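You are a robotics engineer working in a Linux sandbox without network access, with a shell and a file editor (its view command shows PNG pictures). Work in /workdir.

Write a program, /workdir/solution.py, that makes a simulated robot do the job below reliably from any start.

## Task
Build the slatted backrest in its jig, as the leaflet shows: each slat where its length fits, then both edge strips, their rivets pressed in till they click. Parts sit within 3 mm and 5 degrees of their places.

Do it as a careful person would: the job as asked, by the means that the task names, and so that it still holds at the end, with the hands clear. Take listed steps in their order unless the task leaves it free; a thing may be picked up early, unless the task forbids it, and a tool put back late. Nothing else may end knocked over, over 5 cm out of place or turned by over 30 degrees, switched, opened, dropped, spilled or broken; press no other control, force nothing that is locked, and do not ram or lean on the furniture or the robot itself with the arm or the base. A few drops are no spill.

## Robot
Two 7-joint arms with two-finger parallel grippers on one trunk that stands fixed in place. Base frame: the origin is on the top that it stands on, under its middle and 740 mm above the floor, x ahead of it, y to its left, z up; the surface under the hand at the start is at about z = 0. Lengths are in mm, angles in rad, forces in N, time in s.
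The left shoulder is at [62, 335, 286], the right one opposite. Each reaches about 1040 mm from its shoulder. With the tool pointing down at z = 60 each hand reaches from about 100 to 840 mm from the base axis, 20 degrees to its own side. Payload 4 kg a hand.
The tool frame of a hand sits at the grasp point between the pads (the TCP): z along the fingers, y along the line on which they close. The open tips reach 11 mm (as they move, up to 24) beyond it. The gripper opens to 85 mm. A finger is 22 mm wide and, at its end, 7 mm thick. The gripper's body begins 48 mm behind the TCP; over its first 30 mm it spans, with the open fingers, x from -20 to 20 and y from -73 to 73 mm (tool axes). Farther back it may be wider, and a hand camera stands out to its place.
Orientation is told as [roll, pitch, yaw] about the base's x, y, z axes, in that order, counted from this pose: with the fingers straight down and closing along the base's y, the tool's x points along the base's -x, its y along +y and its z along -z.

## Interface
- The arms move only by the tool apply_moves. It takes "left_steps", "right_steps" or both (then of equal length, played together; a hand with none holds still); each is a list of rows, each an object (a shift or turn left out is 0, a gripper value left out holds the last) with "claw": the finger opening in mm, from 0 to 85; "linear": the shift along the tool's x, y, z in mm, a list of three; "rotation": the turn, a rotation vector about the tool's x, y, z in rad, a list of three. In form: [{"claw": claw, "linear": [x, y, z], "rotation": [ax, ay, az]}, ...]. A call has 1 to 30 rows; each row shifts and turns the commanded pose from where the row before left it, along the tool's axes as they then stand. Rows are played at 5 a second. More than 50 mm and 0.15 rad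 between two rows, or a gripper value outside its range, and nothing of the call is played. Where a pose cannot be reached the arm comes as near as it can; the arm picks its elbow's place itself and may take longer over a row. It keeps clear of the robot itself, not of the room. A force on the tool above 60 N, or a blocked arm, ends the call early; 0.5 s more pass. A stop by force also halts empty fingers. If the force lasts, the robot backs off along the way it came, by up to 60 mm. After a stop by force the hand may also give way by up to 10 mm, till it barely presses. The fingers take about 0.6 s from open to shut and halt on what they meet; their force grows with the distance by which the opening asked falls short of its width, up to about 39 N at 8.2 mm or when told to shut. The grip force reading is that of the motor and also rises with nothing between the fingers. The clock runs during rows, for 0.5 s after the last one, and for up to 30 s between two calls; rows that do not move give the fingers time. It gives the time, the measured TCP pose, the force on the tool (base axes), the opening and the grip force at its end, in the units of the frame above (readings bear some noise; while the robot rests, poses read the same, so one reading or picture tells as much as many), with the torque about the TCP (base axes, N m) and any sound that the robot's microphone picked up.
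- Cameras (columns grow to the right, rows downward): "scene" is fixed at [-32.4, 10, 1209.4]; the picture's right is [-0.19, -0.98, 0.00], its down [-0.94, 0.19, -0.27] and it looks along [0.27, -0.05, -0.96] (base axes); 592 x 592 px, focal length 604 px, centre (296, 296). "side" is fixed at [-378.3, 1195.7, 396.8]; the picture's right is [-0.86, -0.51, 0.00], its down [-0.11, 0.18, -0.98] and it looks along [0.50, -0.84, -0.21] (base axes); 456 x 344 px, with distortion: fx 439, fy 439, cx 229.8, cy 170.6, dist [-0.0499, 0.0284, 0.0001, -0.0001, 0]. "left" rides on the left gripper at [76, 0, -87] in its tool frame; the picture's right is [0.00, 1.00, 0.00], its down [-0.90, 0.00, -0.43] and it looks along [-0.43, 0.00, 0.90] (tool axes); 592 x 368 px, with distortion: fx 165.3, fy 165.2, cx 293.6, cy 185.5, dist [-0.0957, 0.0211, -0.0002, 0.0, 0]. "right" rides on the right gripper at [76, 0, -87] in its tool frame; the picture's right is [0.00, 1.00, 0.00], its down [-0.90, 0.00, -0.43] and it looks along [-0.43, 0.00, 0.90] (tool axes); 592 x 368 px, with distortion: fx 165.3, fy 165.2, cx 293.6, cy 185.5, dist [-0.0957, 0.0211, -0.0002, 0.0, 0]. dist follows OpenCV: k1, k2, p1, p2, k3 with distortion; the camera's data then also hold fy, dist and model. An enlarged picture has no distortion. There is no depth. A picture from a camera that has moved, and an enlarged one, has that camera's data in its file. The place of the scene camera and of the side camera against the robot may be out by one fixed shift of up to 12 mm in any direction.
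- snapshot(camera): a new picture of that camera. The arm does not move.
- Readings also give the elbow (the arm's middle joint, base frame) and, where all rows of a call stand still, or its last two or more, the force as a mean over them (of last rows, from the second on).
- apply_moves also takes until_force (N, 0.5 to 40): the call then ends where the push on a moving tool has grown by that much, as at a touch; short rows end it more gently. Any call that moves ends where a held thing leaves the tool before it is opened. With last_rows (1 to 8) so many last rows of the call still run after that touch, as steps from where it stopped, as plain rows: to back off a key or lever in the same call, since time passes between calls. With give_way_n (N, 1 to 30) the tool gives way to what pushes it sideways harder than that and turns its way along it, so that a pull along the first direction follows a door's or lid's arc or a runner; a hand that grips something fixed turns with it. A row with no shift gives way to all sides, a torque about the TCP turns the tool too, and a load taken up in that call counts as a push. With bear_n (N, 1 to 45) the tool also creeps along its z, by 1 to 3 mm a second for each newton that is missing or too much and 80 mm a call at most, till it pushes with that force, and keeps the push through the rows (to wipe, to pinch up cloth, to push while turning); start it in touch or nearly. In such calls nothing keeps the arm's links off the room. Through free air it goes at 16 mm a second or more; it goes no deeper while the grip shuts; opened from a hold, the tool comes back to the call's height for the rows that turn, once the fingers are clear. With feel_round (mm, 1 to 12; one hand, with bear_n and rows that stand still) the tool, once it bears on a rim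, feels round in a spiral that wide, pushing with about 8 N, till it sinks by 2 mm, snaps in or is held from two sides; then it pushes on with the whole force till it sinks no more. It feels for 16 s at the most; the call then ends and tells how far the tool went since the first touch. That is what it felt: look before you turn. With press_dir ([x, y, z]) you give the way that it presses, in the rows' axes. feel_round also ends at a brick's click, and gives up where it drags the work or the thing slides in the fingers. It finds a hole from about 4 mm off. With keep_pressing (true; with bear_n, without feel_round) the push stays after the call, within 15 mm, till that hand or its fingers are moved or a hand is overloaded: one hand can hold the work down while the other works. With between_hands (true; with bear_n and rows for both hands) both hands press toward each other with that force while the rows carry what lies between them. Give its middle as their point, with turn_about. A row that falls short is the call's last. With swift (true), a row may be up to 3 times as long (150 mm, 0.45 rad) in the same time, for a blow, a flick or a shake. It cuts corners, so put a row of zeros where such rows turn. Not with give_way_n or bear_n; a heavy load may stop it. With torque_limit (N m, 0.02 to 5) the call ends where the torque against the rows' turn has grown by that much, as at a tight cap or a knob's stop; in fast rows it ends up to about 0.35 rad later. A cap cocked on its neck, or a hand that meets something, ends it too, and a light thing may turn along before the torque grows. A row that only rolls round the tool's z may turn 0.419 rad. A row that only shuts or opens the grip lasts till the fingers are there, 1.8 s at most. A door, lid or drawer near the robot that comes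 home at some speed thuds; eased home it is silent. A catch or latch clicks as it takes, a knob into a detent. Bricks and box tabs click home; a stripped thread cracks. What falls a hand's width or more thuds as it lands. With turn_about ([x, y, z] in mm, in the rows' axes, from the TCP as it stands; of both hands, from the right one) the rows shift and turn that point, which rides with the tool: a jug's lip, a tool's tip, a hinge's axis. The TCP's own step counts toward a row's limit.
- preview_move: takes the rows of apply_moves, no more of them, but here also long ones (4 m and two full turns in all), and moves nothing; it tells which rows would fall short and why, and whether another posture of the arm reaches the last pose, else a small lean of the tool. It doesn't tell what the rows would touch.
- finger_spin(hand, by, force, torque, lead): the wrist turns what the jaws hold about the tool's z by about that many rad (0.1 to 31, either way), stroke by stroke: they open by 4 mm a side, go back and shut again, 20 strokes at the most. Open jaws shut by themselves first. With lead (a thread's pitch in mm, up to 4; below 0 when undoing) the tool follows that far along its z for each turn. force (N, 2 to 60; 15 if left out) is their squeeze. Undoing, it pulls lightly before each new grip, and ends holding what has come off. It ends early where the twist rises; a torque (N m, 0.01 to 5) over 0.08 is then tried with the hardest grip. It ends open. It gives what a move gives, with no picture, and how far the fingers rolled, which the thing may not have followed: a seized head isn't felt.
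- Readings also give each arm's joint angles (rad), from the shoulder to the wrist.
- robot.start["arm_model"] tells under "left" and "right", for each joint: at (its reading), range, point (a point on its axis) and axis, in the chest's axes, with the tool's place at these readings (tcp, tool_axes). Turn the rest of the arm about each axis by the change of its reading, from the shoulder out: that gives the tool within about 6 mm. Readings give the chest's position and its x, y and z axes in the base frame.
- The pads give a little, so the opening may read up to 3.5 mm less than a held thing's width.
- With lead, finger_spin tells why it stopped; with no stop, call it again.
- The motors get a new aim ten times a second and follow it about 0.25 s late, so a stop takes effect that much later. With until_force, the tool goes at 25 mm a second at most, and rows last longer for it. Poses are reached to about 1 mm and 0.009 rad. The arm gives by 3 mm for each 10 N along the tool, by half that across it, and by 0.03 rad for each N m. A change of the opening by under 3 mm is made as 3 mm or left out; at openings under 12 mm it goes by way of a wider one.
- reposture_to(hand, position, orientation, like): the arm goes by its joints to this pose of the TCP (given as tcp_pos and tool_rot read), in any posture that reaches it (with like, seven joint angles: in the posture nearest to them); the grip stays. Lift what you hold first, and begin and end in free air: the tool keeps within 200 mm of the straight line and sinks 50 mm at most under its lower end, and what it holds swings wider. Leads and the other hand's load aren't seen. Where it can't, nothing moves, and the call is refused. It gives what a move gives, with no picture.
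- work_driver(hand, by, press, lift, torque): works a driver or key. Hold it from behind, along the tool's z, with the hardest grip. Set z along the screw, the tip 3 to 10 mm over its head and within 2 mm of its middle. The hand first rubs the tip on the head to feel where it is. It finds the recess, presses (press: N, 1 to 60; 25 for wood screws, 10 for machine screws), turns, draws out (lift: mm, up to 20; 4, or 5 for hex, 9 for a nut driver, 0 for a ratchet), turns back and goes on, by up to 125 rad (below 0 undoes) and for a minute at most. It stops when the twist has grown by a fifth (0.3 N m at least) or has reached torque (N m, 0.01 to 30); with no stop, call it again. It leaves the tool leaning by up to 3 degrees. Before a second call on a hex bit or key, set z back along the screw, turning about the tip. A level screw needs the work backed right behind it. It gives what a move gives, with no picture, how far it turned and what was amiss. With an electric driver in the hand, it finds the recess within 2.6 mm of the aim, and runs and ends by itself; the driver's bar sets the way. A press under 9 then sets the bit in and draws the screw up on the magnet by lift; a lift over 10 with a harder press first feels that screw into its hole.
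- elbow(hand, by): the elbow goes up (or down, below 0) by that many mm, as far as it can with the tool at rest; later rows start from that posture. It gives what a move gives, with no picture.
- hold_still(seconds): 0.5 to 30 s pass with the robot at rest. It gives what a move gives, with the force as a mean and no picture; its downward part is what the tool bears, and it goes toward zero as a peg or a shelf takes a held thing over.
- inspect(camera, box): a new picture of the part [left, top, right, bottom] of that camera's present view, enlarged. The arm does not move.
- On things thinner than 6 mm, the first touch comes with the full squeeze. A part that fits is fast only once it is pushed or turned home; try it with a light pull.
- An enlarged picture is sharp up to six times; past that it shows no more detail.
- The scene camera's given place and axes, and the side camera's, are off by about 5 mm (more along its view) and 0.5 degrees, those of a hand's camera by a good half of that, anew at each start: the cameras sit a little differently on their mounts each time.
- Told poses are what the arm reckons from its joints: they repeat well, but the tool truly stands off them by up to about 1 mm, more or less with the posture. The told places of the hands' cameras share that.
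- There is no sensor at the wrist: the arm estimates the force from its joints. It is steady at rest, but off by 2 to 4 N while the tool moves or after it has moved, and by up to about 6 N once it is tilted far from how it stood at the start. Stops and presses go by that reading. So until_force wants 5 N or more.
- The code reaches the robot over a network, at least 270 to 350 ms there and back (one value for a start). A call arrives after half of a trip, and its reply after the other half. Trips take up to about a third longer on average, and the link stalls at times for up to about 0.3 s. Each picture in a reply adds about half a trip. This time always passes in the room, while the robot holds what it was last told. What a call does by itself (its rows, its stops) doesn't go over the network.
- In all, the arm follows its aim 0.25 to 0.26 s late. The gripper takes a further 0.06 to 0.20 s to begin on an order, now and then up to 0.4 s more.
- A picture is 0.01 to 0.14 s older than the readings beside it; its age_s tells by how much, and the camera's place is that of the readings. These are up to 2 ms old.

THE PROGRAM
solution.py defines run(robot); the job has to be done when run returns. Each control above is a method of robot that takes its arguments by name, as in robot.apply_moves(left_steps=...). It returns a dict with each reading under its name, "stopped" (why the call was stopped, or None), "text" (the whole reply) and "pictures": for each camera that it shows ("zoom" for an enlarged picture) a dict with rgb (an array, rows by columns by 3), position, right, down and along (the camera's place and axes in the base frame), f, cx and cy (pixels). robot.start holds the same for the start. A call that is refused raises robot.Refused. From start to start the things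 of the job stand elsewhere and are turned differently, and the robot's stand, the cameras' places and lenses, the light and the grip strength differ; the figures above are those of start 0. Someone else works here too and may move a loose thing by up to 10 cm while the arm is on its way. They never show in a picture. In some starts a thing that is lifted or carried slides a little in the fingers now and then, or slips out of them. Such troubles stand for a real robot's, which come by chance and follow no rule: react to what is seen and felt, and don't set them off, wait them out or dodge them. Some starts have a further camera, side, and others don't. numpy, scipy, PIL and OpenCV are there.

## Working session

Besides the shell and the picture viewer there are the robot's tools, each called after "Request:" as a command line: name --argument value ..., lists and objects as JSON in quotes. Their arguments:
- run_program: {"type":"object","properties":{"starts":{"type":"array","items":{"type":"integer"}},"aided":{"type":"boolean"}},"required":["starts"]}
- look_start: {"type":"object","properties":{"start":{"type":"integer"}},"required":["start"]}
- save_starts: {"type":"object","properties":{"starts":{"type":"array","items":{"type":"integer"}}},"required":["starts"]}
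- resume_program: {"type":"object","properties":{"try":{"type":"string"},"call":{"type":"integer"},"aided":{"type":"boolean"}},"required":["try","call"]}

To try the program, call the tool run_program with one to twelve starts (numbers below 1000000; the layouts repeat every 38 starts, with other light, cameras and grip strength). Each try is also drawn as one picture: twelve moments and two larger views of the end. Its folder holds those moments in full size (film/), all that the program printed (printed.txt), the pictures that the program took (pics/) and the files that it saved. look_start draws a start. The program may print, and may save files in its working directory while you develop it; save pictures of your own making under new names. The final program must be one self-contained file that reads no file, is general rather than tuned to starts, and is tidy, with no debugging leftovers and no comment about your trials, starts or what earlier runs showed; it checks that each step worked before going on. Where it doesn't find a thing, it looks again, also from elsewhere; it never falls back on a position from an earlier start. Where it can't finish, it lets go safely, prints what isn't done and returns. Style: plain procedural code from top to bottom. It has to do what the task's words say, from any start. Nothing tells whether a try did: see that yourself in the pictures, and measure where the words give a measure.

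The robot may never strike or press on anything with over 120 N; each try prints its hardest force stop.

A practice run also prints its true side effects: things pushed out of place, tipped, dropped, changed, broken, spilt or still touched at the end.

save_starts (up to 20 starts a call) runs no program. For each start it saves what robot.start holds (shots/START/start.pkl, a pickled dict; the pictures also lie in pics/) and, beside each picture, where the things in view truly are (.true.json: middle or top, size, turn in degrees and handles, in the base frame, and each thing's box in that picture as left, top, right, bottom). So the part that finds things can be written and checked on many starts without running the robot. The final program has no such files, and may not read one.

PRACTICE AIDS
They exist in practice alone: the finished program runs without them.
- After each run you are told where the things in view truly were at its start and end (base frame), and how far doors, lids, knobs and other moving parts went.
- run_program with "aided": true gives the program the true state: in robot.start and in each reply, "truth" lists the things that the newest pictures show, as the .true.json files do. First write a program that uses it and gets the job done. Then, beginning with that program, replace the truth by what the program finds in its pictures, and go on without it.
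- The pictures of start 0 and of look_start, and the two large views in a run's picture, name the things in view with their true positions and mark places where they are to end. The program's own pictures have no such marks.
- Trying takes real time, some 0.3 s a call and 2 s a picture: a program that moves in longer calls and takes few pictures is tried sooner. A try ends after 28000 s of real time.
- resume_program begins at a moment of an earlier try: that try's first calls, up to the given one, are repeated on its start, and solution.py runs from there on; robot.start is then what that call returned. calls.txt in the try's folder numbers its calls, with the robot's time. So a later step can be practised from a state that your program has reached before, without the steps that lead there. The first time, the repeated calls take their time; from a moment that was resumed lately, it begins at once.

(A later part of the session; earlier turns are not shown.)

```bash
cd /workdir; cat src/d_find.py
```

```text
# ---------------------------------------------------------------------------------- looking round

def cheapest(options, judge):
    """The option with the least sum of its own cost and the judge's; the judge's None rules it out."""
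    best, least = None, np.inf
    for option in sorted(options, key=lambda option: option.cost):
        if option.cost >= least:
            break
        extra = judge(option, least - option.cost)
        if extra is not None and option.cost + extra < least:
            best = option
            best.total = least = option.cost + extra
    return best


def look(points, height, hands=HANDS, wish=lambda tool, eye: 0.0, showing=None):
    """Take a camera above some points and photograph them, or others. wish gives each pose a further cost."""
    points = np.atleast_2d(points)
    centre = points.mean(0)
    slants = [np.zeros(3)] + [size * towards(k * np.pi / 4) for size in (0.22, 0.45, 0.7) for k in range(8)]
    options = []
    for heading, lean in itertools.product(np.arange(16) * np.pi / 8, (0, 0.3, -0.3, 0.6, -0.6)):
        upright = tool_pose((0, 0, 0), heading, lean)
        for slant in slants:
            eye = centre + height * (UP + slant)
            x, y, z = ((points - eye) @ upright[:3, :3]).T
            if (x > -0.45 * z).all() and (x < 0.3 * z).all() and (abs(y) < 1.2 * z).all():
                tool = moved(upright, eye - upright[:3, :3] @ CAMERA_AT)
                cost = 3 * norm(slant) + 0.5 * abs(lean) + wish(tool, eye)
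                options += [SimpleNamespace(cost=cost, hand=hand, tool=tool) for hand in hands]
    heights = travel_map()

    def judge(option, allowed):
        arm, joints = job.arm[option.hand], posture(option.hand, option.tool)
        if joints is None:
            return None
        cost = strain(joints) + 0.3 * abs(joints - arm.joints).max() + setbacks_at(option.hand, option.tool)
        cloud = moving_cloud(option.hand, arm.opening, None)
        if cost < allowed and headroom(apply(option.tool, cloud), heights) > 3:
            return None if hover_over(option.hand, option.tool, cloud, heights) is None else cost
        return None

    for _ in range(3):
        view = cheapest(options, judge)
        if view is None:
            break
        try:
            travel(view.hand, view.tool)
            return photograph(view.hand, points if showing is None else showing)
        except Setback:
            job.setbacks.append(view)
    raise Setback("no camera gets a view there")


def setbacks_at(hand, tool):
    """A cost for poses like those at which something went wrong before."""
    return sum(2.5 for old in job.setbacks if old.hand == hand and norm(old.tool[:3, 3] - tool[:3, 3]) < 30
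               and norm(old.tool[:3, :3] - tool[:3, :3]) < 0.5)


def look_twice(points, height, showing=None):
    """Two pictures of some points from directions that differ enough to tell heights."""
    first = look(points, height, job.calibrated, showing=showing)
    before = first.told[:3, 3]
    second = look(points, height, [first.hand], lambda tool, eye: 30 * max(0, 0.42 - norm(eye - before) / height), showing)
    return [first, second]


def from_above(picture, image, z):
    """An image laid on a 4 mm grid of the map, as if all that it shows lay at the height z."""
    xs, ys = np.meshgrid(*(start + np.arange(0, size, 4) for start, size in zip(MAP_ORIGIN, MAP_SIZE)))
    return sample((image * picture.open).astype(np.float32), project(picture, np.dstack([xs, ys, np.full(xs.shape, z)])))


def map_room(pictures):
    """Mark as obstacles all places where neither table nor a known part has been seen."""
    for picture in pictures:
        seen = (from_above(picture, picture.colours["table"], 0) > 0.6).astype(np.uint8)
        job.table |= cv2.morphologyEx(seen, cv2.MORPH_OPEN, disc(2))
    job.table |= (part_heights(10)[::4, ::4] > 0).astype(np.uint8)
    labels, _ = ndimage.label(cv2.morphologyEx(job.table, cv2.MORPH_CLOSE, disc(4)))
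    sizes = np.bincount(labels.ravel())
    free = (labels > 0) & (sizes[labels] > 0.15 * sizes[1:].max())
    inside = [np.argwhere(free)[:, ::-1]] + [(place[:2] + ring(150, 16)[:, :2] - MAP_ORIGIN) / 4 for place in job.stands]
    inside = np.vstack(inside)
    inside = fill(np.zeros_like(job.table), np.vstack([inside, inside * [0, 1]])) > 0
    # Obstacles may lean back a little from their foot, as a leaflet on its stand does.
    depth = np.cumsum(~free, 1)
    depth -= np.maximum.accumulate(depth * free, 1)
    room = np.where(inside, np.where(free, TABLE, np.minimum(20 + 16 * depth, TALL)), WALL).astype(np.float32)
    for place, radius in POSTS:
        fill(room, (ring(radius, 16)[:, :2] + place - MAP_ORIGIN) / 4, TALL)
    job.room, job.room_for_links = (cv2.resize(cv2.dilate(room, disc(margin / 4)), MAP_SIZE, interpolation=cv2.INTER_NEAREST)
                                    for margin in (8, LINK_RADIUS + 4))


def scan_table(x, height):
    """Pictures of the table in bands across the robot's reach, taken from about the line at x."""
    ys = MAP_ORIGIN[1] + np.flatnonzero((job.room[:, 400:900] < 0).any(1))
    low, high = np.clip((-900, 700) if job.frame is None else job.frame[1, 3] + np.array([-520, 440]),
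                        ys.min() + 110, ys.max() - 110)
    pictures = []
    for y in np.linspace(low, high, 2 + int((high - low) / 195)):
        try:
            pictures.append(look([[x - 350, y, 0], [x + 350, y, 0]], height, [HANDS[int(y > 0)]]))
        except Setback:
            continue
        map_room(pictures[-1:])
    return pictures


# ------------------------------------------------------------------------ the frame and the cameras

def find_frame(pictures):
    """Search the pictures for the grey trapezoid with the jig's wood inside it."""
    seen = np.maximum(sum(from_above(picture, 1, FRAME_HEIGHT) for picture in pictures), 1)
    grey = sum(from_above(p, p.colours["dark"] + p.colours["slat"], FRAME_HEIGHT) for p in pictures) / seen
    wood = sum(from_above(p, p.colours["wood"], FRAME_HEIGHT) for p in pictures) / seen
    matches = []
    for heading in np.radians(np.arange(0, 360, 3)):
        outer, inner, middle = (fill(np.zeros((121, 121), np.float32),
                                     60 + apply(pose(heading=heading), frame_outline(inset, 0))[:, :2] / 4)
                                for inset in (2, 24, 45))
        score = cv2.filter2D(grey, -1, (outer - inner) / (outer - inner).sum()) + cv2.filter2D(wood, -1, middle / middle.sum())
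        _, best, _, place = cv2.minMaxLoc(score)
        matches.append((best, heading, place))
    score, heading, place = max(matches)
    guess = pose([*(MAP_ORIGIN + 4 * np.array(place)), FRAME_HEIGHT], heading)
    nearest = min(pictures, key=lambda picture: norm(picture.told[:3, 3] - guess[:3, 3]))
    return locate([nearest], FRAME, guess, (6, 6, 3, 1e-3, 1e-3, 0.03), 10).pose if score > 1.4 else None


def calibrate(hand):
    """Measure how a hand's camera sits on its mount, from its pads and three views of the frame."""
    set_fingers(hand, 30)
    points = apply(job.frame, ring(25, 4))
    azimuth = heading_of(job.frame[:3, 3] - SHOULDER[hand])
    pictures = []
    for spin in sorted((-1.9, 0, 1.9), key=lambda spin: spin * np.sign(job.arm[hand].joints[6]), reverse=True):
        pictures.append(look(points, 250, [hand], lambda tool, eye: 2 * abs(wrap(heading_of(tool[:3, 0]) - azimuth + spin)),
                             apply(job.frame, frame_outline(0, 0))))
    close_up = photograph(hand, apply(job.arm[hand].tool, pad_shape(30).edges[:, :3]), 15)
    job.mount[hand], job.frame = fit_mount(pictures, close_up)
    job.jig[hand] = job.frame
    job.calibrated.append(hand)


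def fit_mount(pictures, close_up):
    """The camera's true pose against its told one, and the frame's pose. Each view may be a little off."""
    level = pose([*job.frame[:2, 3], FRAME_HEIGHT + TABLE / 2], heading_of(job.frame[:3, 0]))

    def frame_at(changes):
        return level @ pose(changes[6:9], changes[9])

    def view(k):
        return lambda changes: (inv(moved(pictures[k].told, changes[10 + 3 * k:13 + 3 * k]) @ nudge(changes))
                                @ frame_at(changes))

    sights = [(picture, FRAME, picture.open, view(k)) for k, picture in enumerate(pictures)]
    spread = [5, 5, 9] + [0.007] * 3 + [8, 8, 0.3, 0.02] + [0.3] * 9 + [0.04]
    changes, _, hits = fit_outlines(sights, spread, (16, 14, 12, 10, 8, 6, 4, 3, 2, 1.5, 1, 0.6))
    if hits.mean() < 0.55:
        raise Setback("the frame's outline does not fit the pictures")
    sights.append((close_up, pad_shape(close_up.opening), np.ones_like(close_up.open),
                   lambda changes: inv(close_up.told @ nudge(changes)) @ close_up.tool @ np.diag([1, 1 + changes[-1], 1, 1])))
    changes, _, _ = fit_outlines(sights, spread, (2.5, 2, 1.5, 1, 0.6, 0.6), changes)
    return nudge(changes), frame_at(changes)


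def sight_frame(pictures, hidden_by):
    """Measure the frame anew within its play in the jig. Shadows look much like its lips, so several places are tried."""
    jig, fits = job.jig[pictures[0].hand], []
    for guess in [job.frame] + [moved(jig, shift) for shift in sorted(1.3 * box(range(-2, 3), range(-2, 3), [0]), key=norm)[:21]]:
        fit = locate(pictures, FRAME, guess, (1, 1, 0.5, 0.002, 0.002, 0.004), 1.2, hidden_by)
        if norm(fit.pose[:2, 3] - jig[:2, 3]) < 4 and fit.share > 0.5:
            fits.append(fit)
            if fit.share > 0.88 and fit.hits >= max(other.hits for other in fits):
                break
    if not fits:
        return job.frame
    fit = max(fits, key=lambda fit: fit.hits * fit.share)
    job.frame = pose([*fit.pose[:2, 3], job.frame[2, 3]], heading_of(fit.pose[:3, 0]))
    for seat in job.placed:
        seat.pose = job.frame @ seat.local
    return fit.pose


# --------------------------------------------------------------------------------- the loose parts

def patches(picture, mask, z, thinnest):
    """The whole patches of a mask that are thick enough, each as points at the height z."""
    scale = picture.f / (picture.told[2, 3] - z)
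    labels, _ = ndimage.label(cv2.morphologyEx(mask, cv2.MORPH_OPEN, disc(max(1, thinnest / 2 * scale))))
    cut = set(labels[cv2.erode(picture.open, disc(2)) == 0])
    found = []
    for label in set(np.flatnonzero(np.bincount(labels.ravel()) > 35 * scale ** 2)) - cut - {0}:
        points = ground_points(picture, np.argwhere(labels == label)[:, ::-1], z)
        centre, sides, angle = cv2.minAreaRect(points[:, :2].astype(np.float32))
        if job.room[cells(np.array(centre))] < WALL:
            found.append(SimpleNamespace(points=points, centre=np.r_[centre, z], length=max(sides), width=min(sides),
                                         heading=np.radians(angle + 90 * (sides[1] > sides[0]))))
    return found


def bands(points):
    """The straight bands of a bar's size among points, one to a square millimetre."""
    found, left = [], np.ones(len(points), bool)
    flanks = np.r_[np.ones(5), np.zeros(25), np.ones(5)]
    while left.sum() > 700 and len(found) < 5:
        matches = []
        for heading in np.radians(np.arange(0, 180, 1.5)):
            across = np.round(points @ towards(heading + np.pi / 2)).astype(int)
            lines = across - across.min() + 20
            fresh, whole = (np.bincount(some, minlength=lines.max() + 21) for some in (lines[left], lines))
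            score = np.convolve(fresh, np.ones(19), "same") - np.convolve(whole, flanks, "same")
            matches.append((score.max(), heading, score.argmax() + across.min() - 20))
        score, heading, offset = max(matches)
        aside = abs(points @ towards(heading + np.pi / 2) - offset)
        along = np.sort(points[aside < 6] @ towards(heading))
        along = max(np.split(along, np.flatnonzero(np.diff(along) > 70) + 1), key=len)
        if score < 500 or not len(along):
            break
        left &= aside > 13
        centre = offset * towards(heading + np.pi / 2) + (along[0] + along[-1]) / 2 * towards(heading) + points[0, 2] * UP
        found.append(SimpleNamespace(centre=centre, heading=heading, length=np.ptp(along)))
    return [band for band in found if 140 < band.length < 340]


def bar_patches(picture, shape, z):
    """Where bars like a shape may lie: patches of the right size, and bands where bars lie across others."""
    mask = (picture.colours["blue" if shape is STRIP else "slat"] > 0.5) & uncovered(picture, same_colour(shape, job.placed))
    whole = patches(picture, mask, z, 2)
    mask[mask > 0] = job.room[cells(ground_points(picture, np.argwhere(mask)[:, ::-1], z))] < 0
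    over_table = patches(picture, mask, z, 2)
    found = [patch for patch in whole + over_table if 190 < patch.length < 340 and 6 < patch.width < 50]
    tangled = [patch.points for patch in over_table if not (215 < patch.length < 300 and patch.width < 36)]
    scale = picture.f / (picture.told[2, 3] - z)
    spots = np.vstack([np.zeros((0, 3))] + tangled)[:, None] + box(*[np.arange(1 + int(1 / scale)) - int(1 / scale) / 2] * 2, [0])
    return found + bands(np.unique(np.round(spots.reshape(-1, 3)), axis=0))


def resting(shape, where, heights):
    """A shape's pose raised or lowered till it stands on the map."""
    return moved(where, (TABLE / -2 - headroom(apply(where, shape.points), heights)) * UP)


def on_table(shape, where):
    return moved(where, (0.3 - apply(where, shape.points)[:, 2].min()) * UP)


def bar_guesses(patch, shape, heights):
    """The ways a bar may rest under a patch: upright first, then on either side or upside down."""
    guesses = []
    for roll in (0, np.pi / 2, -np.pi / 2, np.pi) if shape.colour == "slat" else (0, np.pi / 2):
        for pitches in (np.arange(0, 0.3, 0.01), np.arange(0, -0.3, -0.01)):
            tilted = [pose(patch.centre, patch.heading, pitch, roll) @ pose((0, 0, -shape.height / 2)) for pitch in pitches]
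            lowest = min((resting(shape, where, heights) for where in tilted), key=lambda where: where[2, 3])
            if not guesses or abs(lowest - guesses[-1]).max() > 1e-6:
                guesses.append(lowest)
    return guesses


def missing_slats():
    return [slat for slat in SLATS if all(seat.shape is not slat for seat in job.placed)] or SLATS


def slat_of_length(length):
    return min(missing_slats(), key=lambda slat: abs(slat.length - length))


def is_sure(fit):
    return fit.share > 0.72 and fit.ends > 0.6


def quality(fit):
    return fit.share + 0.3 * fit.ends


def fit_slat(pictures, shape, guess, others):
    """Fit a slat and settle which one it is. If its ends are not clear, either end is held and each length tried."""
    def refit(slat, where):
        return locate(pictures, slat, where, (1, 1, 1, 0.02, 0.01, 0.01), 1.5, others)

    rough = locate(pictures, shape, guess, (6, 4, 4, 0.05, 0.05, 0.05, 0.05), 10, others)
    fit = refit(slat_of_length(shape.length * rough.stretch), rough.pose)
    if fit.share < 0.6 or fit.ends > 0.6:
        return fit
    return max((refit(slat, rough.pose @ pose((side * (slat.length - shape.length * rough.stretch) / 2, 0, 0)))
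                for slat in missing_slats() for side in (-1, 1)), key=quality)


def fit_bar(pictures, shape, guesses, others):
    """The best fit of a bar among the guesses."""
    fits, others = [], same_colour(shape, others)
    for guess in guesses:
        if shape is STRIP:
            fits.append(locate(pictures, shape, guess, (6, 4, 4, 0.05, 0.05, 0.05), 10, others))
        else:
            fits.append(fit_slat(pictures, shape, guess, others))
        if is_sure(fits[-1]):
            break
    fit = max(fits, key=quality)
    heading, pitch, roll = Rotation.from_matrix(fit.pose[:3, :3]).as_euler("ZYX")
    if abs(pitch) < 0.03 and abs(np.sin(2 * roll)) < 0.25 and apply(fit.pose, fit.shape.points)[:, 2].min() < 5:
        fit.pose = on_table(fit.shape, pose(fit.pose[:3, 3], heading, 0, round(2 * roll / np.pi) * np.pi / 2))
    return fit


def nearest_pictures(pictures, point):
    """The two pictures that show a point most nearly from above."""
    showing = [p for p in pictures if sample(p.open, project(p, point)[None, None], False)[0, 0]]
    showing = [picture for picture in showing if picture.hand in job.calibrated] or showing
    return sorted(showing, key=lambda picture: norm(picture.told[:2, 3] - point[:2]))[:2]


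def lies_at(thing, centre, heading):
    """Whether a part lies about at a place and, if it is a bar, along a heading."""
    own = heading_of(thing.pose[:3, 0])
    along, aside, _ = abs((centre - middle_of(thing)) @ pose(heading=own)[:3, :3])
    return along < 8 + 0.3 * thing.shape.length and aside < 13 and (thing.shape is RIVET or abs(np.sin(heading - own)) < 0.1)


def is_among(thing, things):
    return any(lies_at(other, middle_of(thing), heading_of(thing.pose[:3, 0])) for other in same_colour(thing.shape, things))


def heights_with(things):
    """The heights of the jig, the parts in their seats and the bars among some things."""
    known, job.loose = job.loose, [thing for thing in things if thing.shape is not RIVET]
    heights, job.loose = part_heights(0), known
    return heights


def nearest_first(pictures, find):
    """What is found in each of the pictures, in the order of the distance from its camera."""
    seen = [(norm(picture.told[:2, 3] - patch.centre[:2]), patch) for picture in pictures for patch in find(picture)]
    return [patch for _, patch in sorted(seen, key=lambda pair: pair[0])]


def find_parts(pictures):
    """Add the loose parts that the pictures show to the known ones, in place of their older selves."""
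    found = []
    older = [thing for thing in job.loose if is_sure(thing) or not nearest_pictures(pictures, middle_of(thing))]
    for kind, z in ((SLATS[0], 15), (STRIP, 8)):
        for patch in nearest_first(pictures, lambda picture: bar_patches(picture, kind, z)):
            if not any(lies_at(thing, patch.centre, patch.heading) for thing in same_colour(kind, found) if is_sure(thing)):
                shape = STRIP if kind is STRIP else slat_of_length(patch.length)
                others = [thing for thing in found + older if is_sure(thing) and not lies_at(thing, patch.centre, patch.heading)]
                fit = fit_bar(nearest_pictures(pictures, patch.centre), shape,
                              bar_guesses(patch, shape, heights_with(others)), others + job.placed)
                found += [fit] * int(fit.share > 0.5)
    heights = heights_with(found)
    for patch in nearest_first(pictures, lambda picture: rivet_patches(picture, found + same_colour(RIVET, job.placed))):
        guess = resting(RIVET, pose(patch.centre - 5 * towards(patch.heading), patch.heading), heights)
        found.append(SimpleNamespace(shape=RIVET, pose=guess, share=0.5 * patch.surround, ends=0.0))
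    job.loose = []
    for thing in sorted(found + older, key=lambda thing: not is_sure(thing)):
        twin = thing.shape.colour == "slat" and is_sure(thing) and any(other.shape is thing.shape for other in job.loose)
        if not twin and not is_among(thing, job.loose + job.placed):
            job.loose.append(thing)


def middle_of(thing):
    return apply(thing.pose, (thing.shape.points.min(0) + thing.shape.points.max(0)) / 2)


def rivet_patches(picture, known):
    """Dark patches of a rivet's size that have table, wood or the backrest all round them."""
    scale = picture.f / (picture.told[2, 3] - 8)
    bars = [silhouette(picture, thing.shape.pieces, thing.pose) for thing in job.placed if thing.shape is not RIVET]
    frame = silhouette(picture, [np.vstack(FRAME.rails)] if bars else FRAME.rails, job.frame, 1 + 2 * scale)
    mask = 1 - frame + frame * cv2.erode(np.max([0 * frame] + bars, 0), disc(2 * scale))
    mask &= (picture.colours["dark"] > 0.5) & uncovered(picture, known)
    found = patches(picture, cv2.morphologyEx(mask, cv2.MORPH_CLOSE, disc(max(1, scale))), 8, 4.8)
    backdrop = np.maximum(picture.colours["table"] + picture.colours["wood"], 0.7 * (frame | (1 - uncovered(picture, known))))
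    for patch in found:
        patch.surround = sample(backdrop.astype(np.float32), project(picture, patch.centre + ring(22, 24))[None]).mean()
    return [patch for patch in found if 7 < patch.length < 38 and 5 < patch.width < 27 and patch.surround > 0.55
            and job.room[cells(patch.centre)] < TALL]


def forget(thing):
    job.loose = [other for other in job.loose if other is not thing]


def rivet_guesses(picture, near):
    """The poses at which a rivet's outline runs best along steps from dark to light and from grey to colour."""
    scale = picture.f / norm(picture.told[:3, 3] - near)
    slopes = 0
    for image, level in ((np.log(picture.rgb.mean(2) + 4), 0.06), (-picture.colours["grey"], 0.15)):
        slope = np.dstack(np.gradient(cv2.GaussianBlur(image, (0, 0), 0.7 * scale))[::-1]) * scale
        slopes += (slope / (norm(slope, axis=2, keepdims=True) + level)).astype(np.float32)
    shifts = scale * box(*[np.arange(-13, 13.1, 0.65)] * 2, [0])[:, None, :2]
    matches = []
    for heading, pitch in [*itertools.product(np.radians(np.arange(0, 360, 7.5)), (0.3, -0.05)), (0, -np.pi / 2)]:
        where = pose(near, heading, pitch) @ pose((-3.5, 0, 0))
        _, places, normals, _ = visible_edges(picture, RIVET, view_of(picture) @ where, picture.open)
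        if len(places) > 20:
            scores = (sample(slopes, places + shifts) * normals).sum((1, 2)) / (len(places) + 25)
            shift = ground_points(picture, project(picture, near) + shifts[scores.argmax()], near[2])[0] - near
            matches.append((scores.max(), where[:3, 3] + shift, heading, pitch))
    # One outline cannot tell a shank that slants down from one that slants up.
    matches = sorted(matches, key=lambda match: -match[0])[:3]
    return [pose(at, heading, slant) for _, at, heading, pitch in matches
            for slant in ((0.3, -0.05, -0.35) if pitch > -1 else (pitch, -pitch))]


def fit_rivet(pictures, thing, heights):
    """The pose of a rivet that lies near its known place, on the table or on whatever else is there."""
    eye = inv(view_of(pictures[0]))[:3, 3]
    fits = [locate(pictures, RIVET, thing.pose, (2, 2, 2, 1e-6, 0.15, 0.15), 4)]
    for guess in rivet_guesses(pictures[0], middle_of(thing)):
        lowest = apply(guess, RIVET.points)[:, 2].min()
        for level in np.unique(np.round(heights[cells(guess[:3, 3] + ring(4, 6))] / 3) * 3):
            ray = guess[:3, 3] - eye
            where = moved(guess, ray * (level - lowest) / ray[2])
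            fits.append(locate(pictures, RIVET, where, (2, 2, 2, 1e-6, 0.15, 0.15), 3))
    fit = max(fits, key=lambda fit: fit.share)
    if apply(fit.pose, RIVET.points)[:, 2].min() < 3.5:
        height = on_table(RIVET, fit.pose)[2, 3]
        fit.pose[:3, 3] = ground_points(pictures[0], project(pictures[0], fit.pose[:3, 3]), height)[0]
    return fit


def examine(thing):
    """Measure from close by how a part lies, and which slat it is."""
    forget(thing)
    near, others = middle_of(thing), [other for other in job.loose if is_sure(other)]
    if thing.shape is RIVET:
        fit = fit_rivet(look_twice(near + ring(22, 4), 190), thing, heights_with(others))
        sure = fit.share > 0.7
    else:
        points = apply(thing.pose, thing.shape.points)
        pictures = look_twice(points, 260, (points[::8, None] + ring(25, 4)).reshape(-1, 3))
        patch = SimpleNamespace(centre=near, heading=heading_of(thing.pose[:3, 0]))
        fit = fit_bar(pictures, thing.shape, [thing.pose] + bar_guesses(patch, thing.shape, heights_with(others)),
                      others + job.placed)
        sure = fit.share > 0.6 and fit.ends > 0.4
        if norm((near - job.frame[:3, 3])[:2]) < 150:
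            sight_frame(pictures, job.placed + [fit])
    if not sure:
        job.missed_at = near
        job.blanks += [near] * (thing.shape is RIVET)
        raise Setback("the part does not lie where it was seen")
    job.loose = [other for other in job.loose if not is_among(other, [fit])] + [fit]
    return fit


def survey(x=330, height=427):
    """Scan the whole table and list the loose parts anew."""
    pictures = scan_table(x, height)
    job.loose = []
    find_parts(pictures)
    map_room([])


def search(shape):
    """The loose parts that may be of a shape. If none is known, look where one was missed, then everywhere."""
    def candidates():
        return [thing for thing in job.loose
                if (thing.shape is shape or thing.shape.colour == shape.colour and not is_sure(thing))
                and all(norm(middle_of(thing) - blank) > 15 for blank in job.blanks)]

    if job.missed_at is not None:
        near, job.missed_at = job.missed_at * [1, 1, 0], None
        with contextlib.suppress(Setback):
            find_parts(look_twice(near + ring(30, 4), 400, ring(130 + shape.points[:, 0].max(), 8) + near))
    for x, height in ((330, 427), (220, 380), (440, 427)):
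        if not candidates():
            survey(x, height)
        if not candidates():
            job.blanks = []
    if not candidates():
        raise Setback("the part is nowhere to be seen")
    return candidates()
```

```bash
cd /workdir; cat src/e_grips.py src/f_seats.py
```

```text
# ---------------------------------------------------------------------------------- choosing grips

def seating_grips(thing):
    """Grips with which a part can go straight into its seat."""
    shape, grips = thing.shape, []
    if shape is RIVET:
        # The head sits at the finger tips, and the shank slants out of them toward the camera.
        axis = thing.pose[:3, 0]
        for slant, offset, spare in itertools.product(np.radians((24, 28, 32, 36, 40)), (0, 2, 4, 6), (11, 7, 4)):
            lean = np.arccos(np.clip(-axis[2], -1, 1)) - slant
            if lean < 1.1:
                tool = tool_pose(thing.pose[:3, 3], heading_of(axis), lean) @ pose((offset, 0, 2.5 - tip_reach(shape.width)))
                cost = 0.3 * ((11 + offset) * np.sin(slant) - 4) + 4 * max(0, lean - 0.95)
                grips.append(SimpleNamespace(cost=cost + 3 / spare, tool=tool, opening=shape.width + spare))
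    elif thing.pose[2, 2] > 0.9:
        # Only the thin finger tips fit between the slats, and beside a strip they come down on the rim.
        for side, lean, offset, less, spare in itertools.product((0, np.pi), (0, 0.15, -0.15, 0.3, -0.3),
                                                                 (12, 25, 0, 40, -15), (0, 1.5), (13, 8, 5)):
            if shape is STRIP:
                top, bite = STRIP_THICK, 5.5 - 11 * abs(lean) - less
            else:
                top = slat_top(shape.length, offset)
                bite = 6.5 - 8 * abs(lean - slat_top(shape.length, offset + 1) + top) - less
            if bite > 3.5:
                tips = thing.pose @ pose(heading=side) @ tool_pose((offset, 0, top - bite), 0, lean)
                cost = abs(offset - 12) / 20 + 5 * abs(lean) + less
                grips.append(SimpleNamespace(cost=cost + 3 / spare, tool=tips @ pose((0, 0, -tip_reach(shape.width))),
                                             opening=shape.width + spare))
    return grips


def shifting_grips(thing):
    """Grips with which a part can at least be lifted and laid down elsewhere."""
    shape, along = thing.shape, heading_of(thing.pose[:3, 0])
    if shape is RIVET:
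        # Best across its head; between the jig and the holder the fingers can only close along the gap.
        turns = np.r_[np.arange(16) * np.pi / 8, np.arange(4) * np.pi / 2 + heading_of(job.frame[:3, 0]) - along]
        lying = abs(thing.pose[2, 0]) < 0.8
        holds = [(lying * (1.5 * abs(np.sin(turn)) + abs(np.sin(2 * turn))), shape.points, turn) for turn in turns]
        offsets = np.arange(-9, 9.1, 1.5)
    else:
        # A slat on its back is taken near an end, so that its arch can be tipped onto the table.
        best = 0.33 * shape.length * (thing.pose[2, 2] < -0.5 and shape is not STRIP)
        holds = [(abs(abs(piece[:, 0].mean()) - best) / 20, piece, turn) for piece in shape.pieces[1::3] for turn in (0, np.pi)]
        offsets = (0, 5, -5)
    grips = []
    for cost, piece, turn in holds:
        points = apply(thing.pose, piece)
        across = points @ towards(along + turn + np.pi / 2)
        contact = (points[across < across.min() + 1.5].mean(0) + points[across > across.max() - 1.5].mean(0)) / 2
        width = np.ptp(across)
        for lean, bite in itertools.product((0, 0.3, -0.3, 0.55, -0.55), (5.5, 3.5, 2, 0.8)):
            tool = tool_pose(contact, along + turn, lean) @ pose((0, 0, bite - tip_reach(width)))
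            grips += [SimpleNamespace(cost=cost + abs(lean) + abs(offset) / 10 + 4 / bite + 3 / spare,
                                      tool=moved(tool, offset * tool[:3, 0]), opening=width + spare)
                      for offset in offsets for spare in (11, 7, 4)]
    return grips


def obstacles(skip=None):
    """Height maps for work close to things, each with the cost of being clear by no more than its margin."""
    return SimpleNamespace(near=[(cost, height_map(margin, skip)) for cost, margin in ((0, 4), (0.6, 2), (1.5, 1))],
                           travel=travel_map())


def pose_cost(hand, tool, opening, load, maps):
    """The cost of lowering a hand into a pose from above, or None if that cannot be done."""
    points = apply(tool, hand_cloud(round(opening), 2))
    if headroom(points, maps.near[-1][1]) <= 1.2 or (joints := posture(hand, tool)) is None:
        return None
    if hover_over(hand, tool, moving_cloud(hand, opening, load), maps.travel) is None:
        return None
    tightness = next(cost for cost, heights in maps.near if headroom(points, heights) > 1.2)
    return tightness + strain(joints) + setbacks_at(hand, tool)


def best_seating(hand, load, seat, maps):
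    """The best tool pose that has a held part over its seat; its goal is the part's pose in the frame."""
    options = []
    for turn in np.arange(24) * np.pi / 12 if seat.shape is RIVET else (0, np.pi):
        goal = pose(seat.local[:3, 3], turn) @ pose(-seat.local[:3, 3]) @ seat.local
        tool = job.frame @ moved(goal, (SHANK if seat.shape is RIVET else 14) * UP) @ inv(load.pose)
        # A rivet's tip shows best against the length of the strip.
        cost = 0.4 * (1 + np.sign(goal[0, 3]) * -np.cos(heading_of(job.frame[:3, :3].T @ tool[:3, 0]))) * (seat.shape is RIVET)
        options.append(SimpleNamespace(cost=cost, hand=hand, tool=tool, goal=goal))
    return cheapest(options, lambda option, allowed: pose_cost(hand, option.tool, load.shape.width, load, maps))


def best_grip(thing, grips, maps, seat=None):
    """The best of some grips for either hand, or None. With a seat, the hand must get there as well."""
    def judge(grip, allowed):
        cost = pose_cost(grip.hand, grip.tool, grip.opening, None, maps)
        if cost is None or seat is None or cost >= allowed:
            return cost
        seating = best_seating(grip.hand, SimpleNamespace(shape=thing.shape, pose=inv(grip.tool) @ thing.pose), seat, maps)
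        return None if seating is None else cost + seating.total

    return cheapest([SimpleNamespace(hand=hand, **vars(grip)) for grip in grips for hand in job.calibrated], judge)


# ----------------------------------------------------------------------------- taking and putting

def look_again(hand, thing):
    """Measure a part once more from right above it; gives the level move that it needs against its known pose."""
    if thing.shape is RIVET:
        picture = photograph(hand, thing.pose[:3, 3] + ring(25, 4))
        fit = locate([picture], RIVET, thing.pose, (1.5, 1.5, 1.5, 1e-6, 0.05, 0.05), 3)
        # One picture hardly tells the distance, but the rivet's height is known.
        fit.pose[:3, 3] = ground_points(picture, project(picture, fit.pose[:3, 3]), thing.pose[2, 3])[0]
    else:
        pictures = [photograph(hand, bar_end(thing.shape, thing.pose, side)) for side in (-1, 1)]
        fit = locate(pictures, thing.shape, thing.pose, (2, 2, 0.7, 0.02, 0.005, 0.01), 4,
                     same_colour(thing.shape, job.placed + job.loose))
    if fit.share < 0.55 or (thing.shape is not RIVET and fit.ends < 0.3):
        raise Setback("the part does not lie where it was seen")
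    turn = Rotation.from_matrix(fit.pose[:3, :3] @ thing.pose[:3, :3].T).as_rotvec()[2]
    return pose(fit.pose[:3, 3], turn) @ pose(-thing.pose[:3, 3])


def bar_end(shape, where, side):
    return apply(where, box(side * (shape.length / 2 + np.array([-35, 20])), (-24, 24), [0]))


def take(thing, grip):
    """Grip a part and lift it."""
    hand, arm = grip.hand, job.arm[grip.hand]
    job.attempt = grip
    lift_clear(hand)
    set_fingers(hand, grip.opening)
    travel(hand, hover_over(hand, grip.tool, moving_cloud(hand, grip.opening, None), travel_map()))
    job.missed_at = middle_of(thing)
    forget(thing)
    tool = look_again(hand, thing) @ grip.tool
    steer(hand, moved(tool, (arm.tool[2, 3] - tool[2, 3]) * UP))
    if lower(hand, arm.tool[2, 3] - tool[2, 3]):
        if arm.tool[2, 3] > tool[2, 3] + 2.5:
            raise Setback("the fingers came down on something")
        rise(hand, 2)  # The tips reach further as the fingers close.
    note(job.robot.apply_moves(**{hand + "_steps": [{"claw": 0.0}]}))
    if arm.opening < 3.5 or arm.squeeze < 10:
        raise Setback("the fingers found nothing")
    arm.load = SimpleNamespace(shape=thing.shape, pose=inv(grip.tool) @ thing.pose, width=arm.opening)
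    job.missed_at = None
    lift_clear(hand)


def release(hand, spare):
    """Open the fingers just enough; gives the part that they held, which counts as a loose one again."""
    arm = job.arm[hand]
    part = SimpleNamespace(shape=arm.load.shape, pose=arm.tool @ arm.load.pose, share=1.0, ends=0.0)
    arm.load = None
    job.loose.append(part)
    note(job.robot.apply_moves(**{hand + "_steps": [{"claw": float(arm.opening + spare)}, {}]}))
    return part


def attitudes(hand):
    """The best ways to hold the hand while it lays its part on the table, with the TCP over the origin.

    A slat on its side is tipped till it falls on its feet, and one on its back till it falls on its side.
    The last way, with no tipping, is for when the others cannot be reached.
    """
    arm, options = job.arm[hand], []
    shape, steps = arm.load.shape, 0 if arm.load.shape is RIVET else 52
    for lean, roll in itertools.product(np.arange(-12, 21) * 0.05, np.arange(-steps, steps + 1) * 0.025):
        tool = pose(roll=roll) @ tool_pose((0, 0, 0), 0, lean)
        spare = 22 if abs(roll) > 0.6 and arm.opening < 12 else 5  # The arch needs room to swing down.
        part = tool @ arm.load.pose
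        heights = apply(part, shape.points)[:, 2]
        height = 0.6 - min(apply(tool, hand_cloud(round(arm.opening + spare), 99))[:, 2].min(), heights.min() + 1)
        if shape is RIVET:
            askew = 2 * abs(np.arcsin(np.clip(-part[2, 0], -1, 1)) - 0.15)
        else:
            askew = 3 * np.arccos(np.clip(abs(part[2, 2]) if shape is STRIP else part[2, 2], -1, 1))
        cost = askew + 0.1 * (heights.mean() + height) + 0.2 * (heights.min() + height) + 0.3 * abs(lean)
        back = unit(tool[:3, 2] * [1, 1, 0]) * -45 if abs(roll) > 0.6 else tool[:3, 2] * -30
        options.append(SimpleNamespace(cost=cost, roll=roll, spare=spare, back=back,
                                       tool=moved(tool, height * UP), part=moved(part, height * UP)))
    options.sort(key=lambda option: option.cost)
    plain = next(option for option in options[3:] if option.roll == 0)
    plain.cost += 10
    return options[:3] + [plain]


def set_down(hand):
    """Lay the part in the hand on a free spot, as well as can be for taking it again."""
    arm, maps = job.arm[hand], obstacles()
    free, roomy = (np.maximum(part_heights(margin), job.room_for_links) <= TABLE for margin in (20, 45))
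    shape, ways, options = arm.load.shape, attitudes(hand), []
    for spot in box(np.arange(165, 620, 35), SHOULDER[hand][1] + np.arange(-525, 526, 35), [0]):
        cost = (norm(spot[:2] - job.frame[:2, 3]) / 150 + norm(spot[:2] - arm.tool[:2, 3]) / 600
                + sum(1.5 for used in job.spots if norm(spot - used) < 60))
        if free[cells(spot)]:
            options += [SimpleNamespace(cost=cost + way.cost, hand=hand, way=way, place=pose(spot, heading))
                        for way in ways for heading in np.arange(12) * np.pi / 6]

    def judge(option, allowed):
        option.tool, option.back = option.place @ option.way.tool, option.place[:3, :3] @ option.way.back
        part, opening = option.place @ option.way.part, arm.opening + option.way.spare
        under = cells(apply(part, shape.points))
        cost = pose_cost(hand, option.tool, opening, arm.load, maps) if free[under].all() else None
        if cost is None or pose_cost(hand, moved(option.tool, option.back), opening, None, maps) is None:
            return None
        cost += 0 if roomy[under].all() else 1.5
        for error in (-0.4, 0.4) if shape is RIVET else (0,):
            if cost < allowed:
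                lying = SimpleNamespace(shape=shape, pose=on_table(shape, pose(
                    part[:3, 3], heading_of(part[:3, 0]) + error, -0.06 * (shape is RIVET))))
                grip = best_grip(lying, [g for g in seating_grips(lying) if g.opening > shape.width + 10 and g.cost < 2.4], maps)
                cost += 4 if grip is None else grip.total - grip.cost
        return cost

    job.attempt = spot = cheapest(options, judge)
    if spot is None:
        raise Setback("there is no free spot on the table")
    travel(hand, hover_over(hand, spot.tool, moving_cloud(hand, arm.opening, arm.load), maps.travel))
    lower(hand, arm.tool[2, 3] - spot.tool[2, 3])
    job.spots.append(spot.place[:3, 3])
    part = release(hand, spot.way.spare)
    if abs(spot.way.roll) > 0.3:
        job.missed_at = middle_of(part)
    slide(hand, moved(arm.aim, spot.back), 4)
    lift_clear(hand)
# -------------------------------------------------------------------------------- slats and strips

def list_seats():
    """The seats of the slats, the strips and the rivets, each with its part's pose in the frame."""
    def seat(name, shape, local):
        return SimpleNamespace(name=name, shape=shape, local=local, pose=job.frame @ local, clicked=False)

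    slats = [seat(f"slat {k + 1}", SLATS[k], pose((POCKET_PITCH * (3 - k), 0, -POCKET_DEPTH), np.pi / 2)) for k in range(7)]
    strips = [seat(f"strip {k + 1}", STRIP, pose((first + second) / 2, heading_of(first - second)))
              for k, (first, second) in enumerate((HOLES[:2], HOLES[2:]))]
    rivets = [seat(f"rivet {k + 1}", RIVET, pose(hole + (STRIP_THICK + HEAD_THICK / 2) * UP, 0, np.pi / 2))
              for k, hole in enumerate(HOLES)]
    return slats, strips, rivets


def sight_bar(hand, shape, guess, goal):
    """Measure a bar and the frame in close pictures of the bar's ends and of those of its goal."""
    pictures = [photograph(hand, np.vstack([bar_end(shape, where, side) for where in (guess, job.frame @ goal)]))
                for side in (-1, 1)]
    roll = 0.02 if job.arm[hand].load is None else 0.002  # A part may slide between the pads, but not roll.
    bar = locate(pictures, shape, guess, (2, 1, 1.5, roll, 0.02, 0.01), 3)
    if not is_sure(bar):
        wide = photograph(hand, apply(guess, shape.points))
        rough = locate([wide], shape, guess, (8, 2, 4, roll, 0.1, 0.02), 14)
        bar = max(bar, locate(pictures, shape, rough.pose, (2, 1, 1.5, roll, 0.02, 0.01), 3), key=quality)
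    if bar.share < 0.5:
        raise Setback("the part is not seen where it should be")
    return bar.pose, sight_frame(pictures, job.placed + [bar])


def misfit(shape, where, goal):
    """How far a bar's ends lie from those of its goal, at the most: sideways or along, and above them."""
    ends = box((-shape.length / 2, shape.length / 2), [0], [0])
    errors = apply(where, ends) - apply(goal, ends[::int(np.sign(where[:3, 0] @ goal[:3, 0]) or 1)])
    return abs(errors[:, :2]).max(), errors[:, 2].max()


def is_seated(seat, where):
    """Whether a part with some pose in the frame lies in a seat; a rivet may still stand proud."""
    if seat.shape is RIVET:
        offset = (where - seat.local)[:3, 3]
        return norm(offset[:2]) < 4 and offset[2] < 11 and where[2, 0] < -0.93
    aside, above = misfit(seat.shape, where, seat.local)
    return where[2, 2] > 0.99 and above < 2.5 and aside < (1.4 if seat.shape is STRIP else 2.2)


def line_up(hand, goal):
    """Steer the bar in the hand straight above its goal; gives how far off it was, and its height above it."""
    arm = job.arm[hand]
    bar, frame = sight_bar(hand, arm.load.shape, arm.tool @ arm.load.pose, goal)
    arm.load.pose, height = inv(arm.tool) @ bar, (inv(frame) @ bar - goal)[2, 3]
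    steer(hand, frame @ moved(goal, height * UP) @ inv(arm.load.pose))
    return misfit(arm.load.shape, inv(frame) @ bar, goal)[0], height


def lay_bar(hand, seat, goal):
    """Lower the bar in the hand into its seat, let go of it and check how it lies."""
    arm, shape = job.arm[hand], seat.shape
    _, height = line_up(hand, goal)
    lower(hand, height - (FRAME_RIM if shape is STRIP else POCKET_DEPTH) - 3)
    for shift in [(0, 0, 0), (0, 0, 0), *ring(0.9, 4)]:
        for _ in range(3):
            aside, height = line_up(hand, moved(goal, shift))
            if aside < 1.2:
                break
        above = arm.aim
        touch(hand, height + 5)
        bar, frame = sight_bar(hand, shape, arm.tool @ arm.load.pose, goal)
        arm.load.pose = inv(arm.tool) @ bar
        if is_seated(seat, inv(frame) @ bar):
            break
        slide(hand, moved(above, max(0, arm.aim[2, 3] + 4 - above[2, 3]) * UP))
    else:
        job.missed_at = seat.pose[:3, 3]
        raise Setback("the part does not go into its seat")
    part = release(hand, 4 if shape is STRIP else 2.5)
    rise(hand, 15, 5)
    part.pose, frame = sight_bar(hand, shape, part.pose, goal)
    if not is_seated(seat, inv(frame) @ part.pose):
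        raise Setback("the part does not lie in its seat")
    forget(part)


# ------------------------------------------------------------------------------------------ rivets

def sight_rivet(hand, seat):
    """Measure the rivet in the hand and its hole in one picture; gives the picture and the hole's middle."""
    arm = job.arm[hand]
    strip = min((thing for thing in job.placed if thing.shape is STRIP),
                key=lambda thing: norm(thing.pose[:3, 3] - seat.pose[:3, 3]))
    hole = apply(strip.pose, [np.sign(apply(inv(strip.pose), seat.pose[:3, 3])[0]) * STRIP_HOLE, 0, STRIP_THICK])
    guess = arm.tool @ arm.load.pose
    picture = photograph(hand, np.vstack([apply(guess, RIVET.points), hole + ring(15, 8)]))
    picture.open |= silhouette(picture, RIVET.pieces[1:], guess, 12)
    fits = []
    for slant in (0, 0.25, -0.25, 0.5, -0.5):
        slid = arm.tool @ pose(arm.load.pose[:3, 3], 0, slant) @ pose(-arm.load.pose[:3, 3]) @ arm.load.pose
        fits.append(locate([picture], RIVET, slid, (1.5, 1.5, 1.5, 1e-6, 0.1, 0.1), 3))
        if fits[-1].share > 0.75:
            break
    rivet = max(fits, key=lambda fit: fit.share)
    if rivet.share < 0.5:
        raise Setback("the rivet does not sit in the fingers as it should")
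    arm.load.pose = inv(arm.tool) @ rivet.pose
    seen = locate([picture], STRIP, strip.pose, (1.5, 1.5, 0.01, 0.002, 0.002, 0.005), 3, [rivet])
    return picture, apply(seen.pose @ inv(strip.pose), hole)


def insert_rivet(hand, seat):
    """Stand the rivet in the hand in its hole. A touch beside the hole shows where its tip truly is."""
    arm, tip = job.arm[hand], np.array([HEAD_THICK / 2 + SHANK, 0, 0])
    for height in (15, 6):
        _, hole = sight_rivet(hand, seat)
        rivet = arm.tool @ arm.load.pose
        beside = 7 * unit(arm.tool[:3, 1] * [1, 1, 0])
        beside *= np.sign(beside @ (job.frame[:3, 3] - hole))
        upright = nudge(np.r_[0, 0, 0, np.cross(rivet[:3, 0], -UP)])
        steer(hand, pose(hole + beside + height * UP) @ upright @ pose(-apply(rivet, tip)) @ arm.tool)
    if not touch(hand, 12):
        raise Setback("the rivet's tip does not find the strip")
    surface = arm.tool[2, 3]
    for _ in range(4):
        picture, hole = sight_rivet(hand, seat)
        standing = ground_points(picture, project(picture, apply(arm.tool @ arm.load.pose, tip)), hole[2])[0]
        target = moved(arm.tool, hole - standing + 2.5 * UP)
        rise(hand, 2.5)
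        steer(hand, target)
        touch(hand, 2.5 + 12)
        if surface - arm.tool[2, 3] > 4.5:
            break
    else:
        raise Setback("the rivet does not go into its hole")
    part = release(hand, 8)
    part.pose = pose(hole + 5.5 * UP, 0, np.pi / 2)
    slide(hand, moved(arm.aim, 10 * UP - 15 * arm.aim[:3, 2]), 6)
    lift_clear(hand)
    if locate([photograph(hand, hole + ring(25, 4))], RIVET, part.pose, (3, 0.7, 0.7, 1e-6, 0.05, 0.05), 4).share < 0.6:
        raise Setback("the rivet does not stand in its hole")
    forget(part)


def press_rivet(seat):
    """Push a rivet that stands in its hole home with the shut finger tips, till it clicks."""
    top = seat.pose[:3, 3] + (HEAD_THICK / 2 + DOME) * UP
    options = [SimpleNamespace(cost=4 * abs(lean), hand=hand, tool=tool_pose(top, heading, lean) @ pose((0, 0, -tip_reach(0))))
               for hand in job.calibrated for heading in np.arange(16) * np.pi / 8 for lean in (0, 0.18, -0.18, 0.36, -0.36)]
    maps = obstacles(seat)
    job.attempt = push = cheapest(options, lambda option, allowed: pose_cost(option.hand, option.tool, 0, None, maps))
    if push is None:
        raise Setback("no hand reaches the rivet")
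    hand, arm = push.hand, job.arm[push.hand]
    lift_clear(hand)
    set_fingers(hand, 0)
    travel(hand, hover_over(hand, push.tool, moving_cloud(hand, 0, None), maps.travel))
    clicks = job.clicks
    lower(hand, arm.tool[2, 3] - push.tool[2, 3] - 12)
    idle = note(job.robot.hold_still(seconds=0.5))[hand + "_contact_force"][2]
    touch(hand, 16)
    for _ in range(16):
        if job.clicks > clicks or arm.force[2] - idle > 49:
            break
        slide(hand, moved(arm.aim, -2.5 * UP), rest=1)
    slide(hand, moved(arm.aim, (arm.tool[2, 3] - arm.aim[2, 3] + 15) * UP), 6)
    if job.clicks == clicks:
        raise Setback("the rivet did not click")
    seat.clicked = True
```

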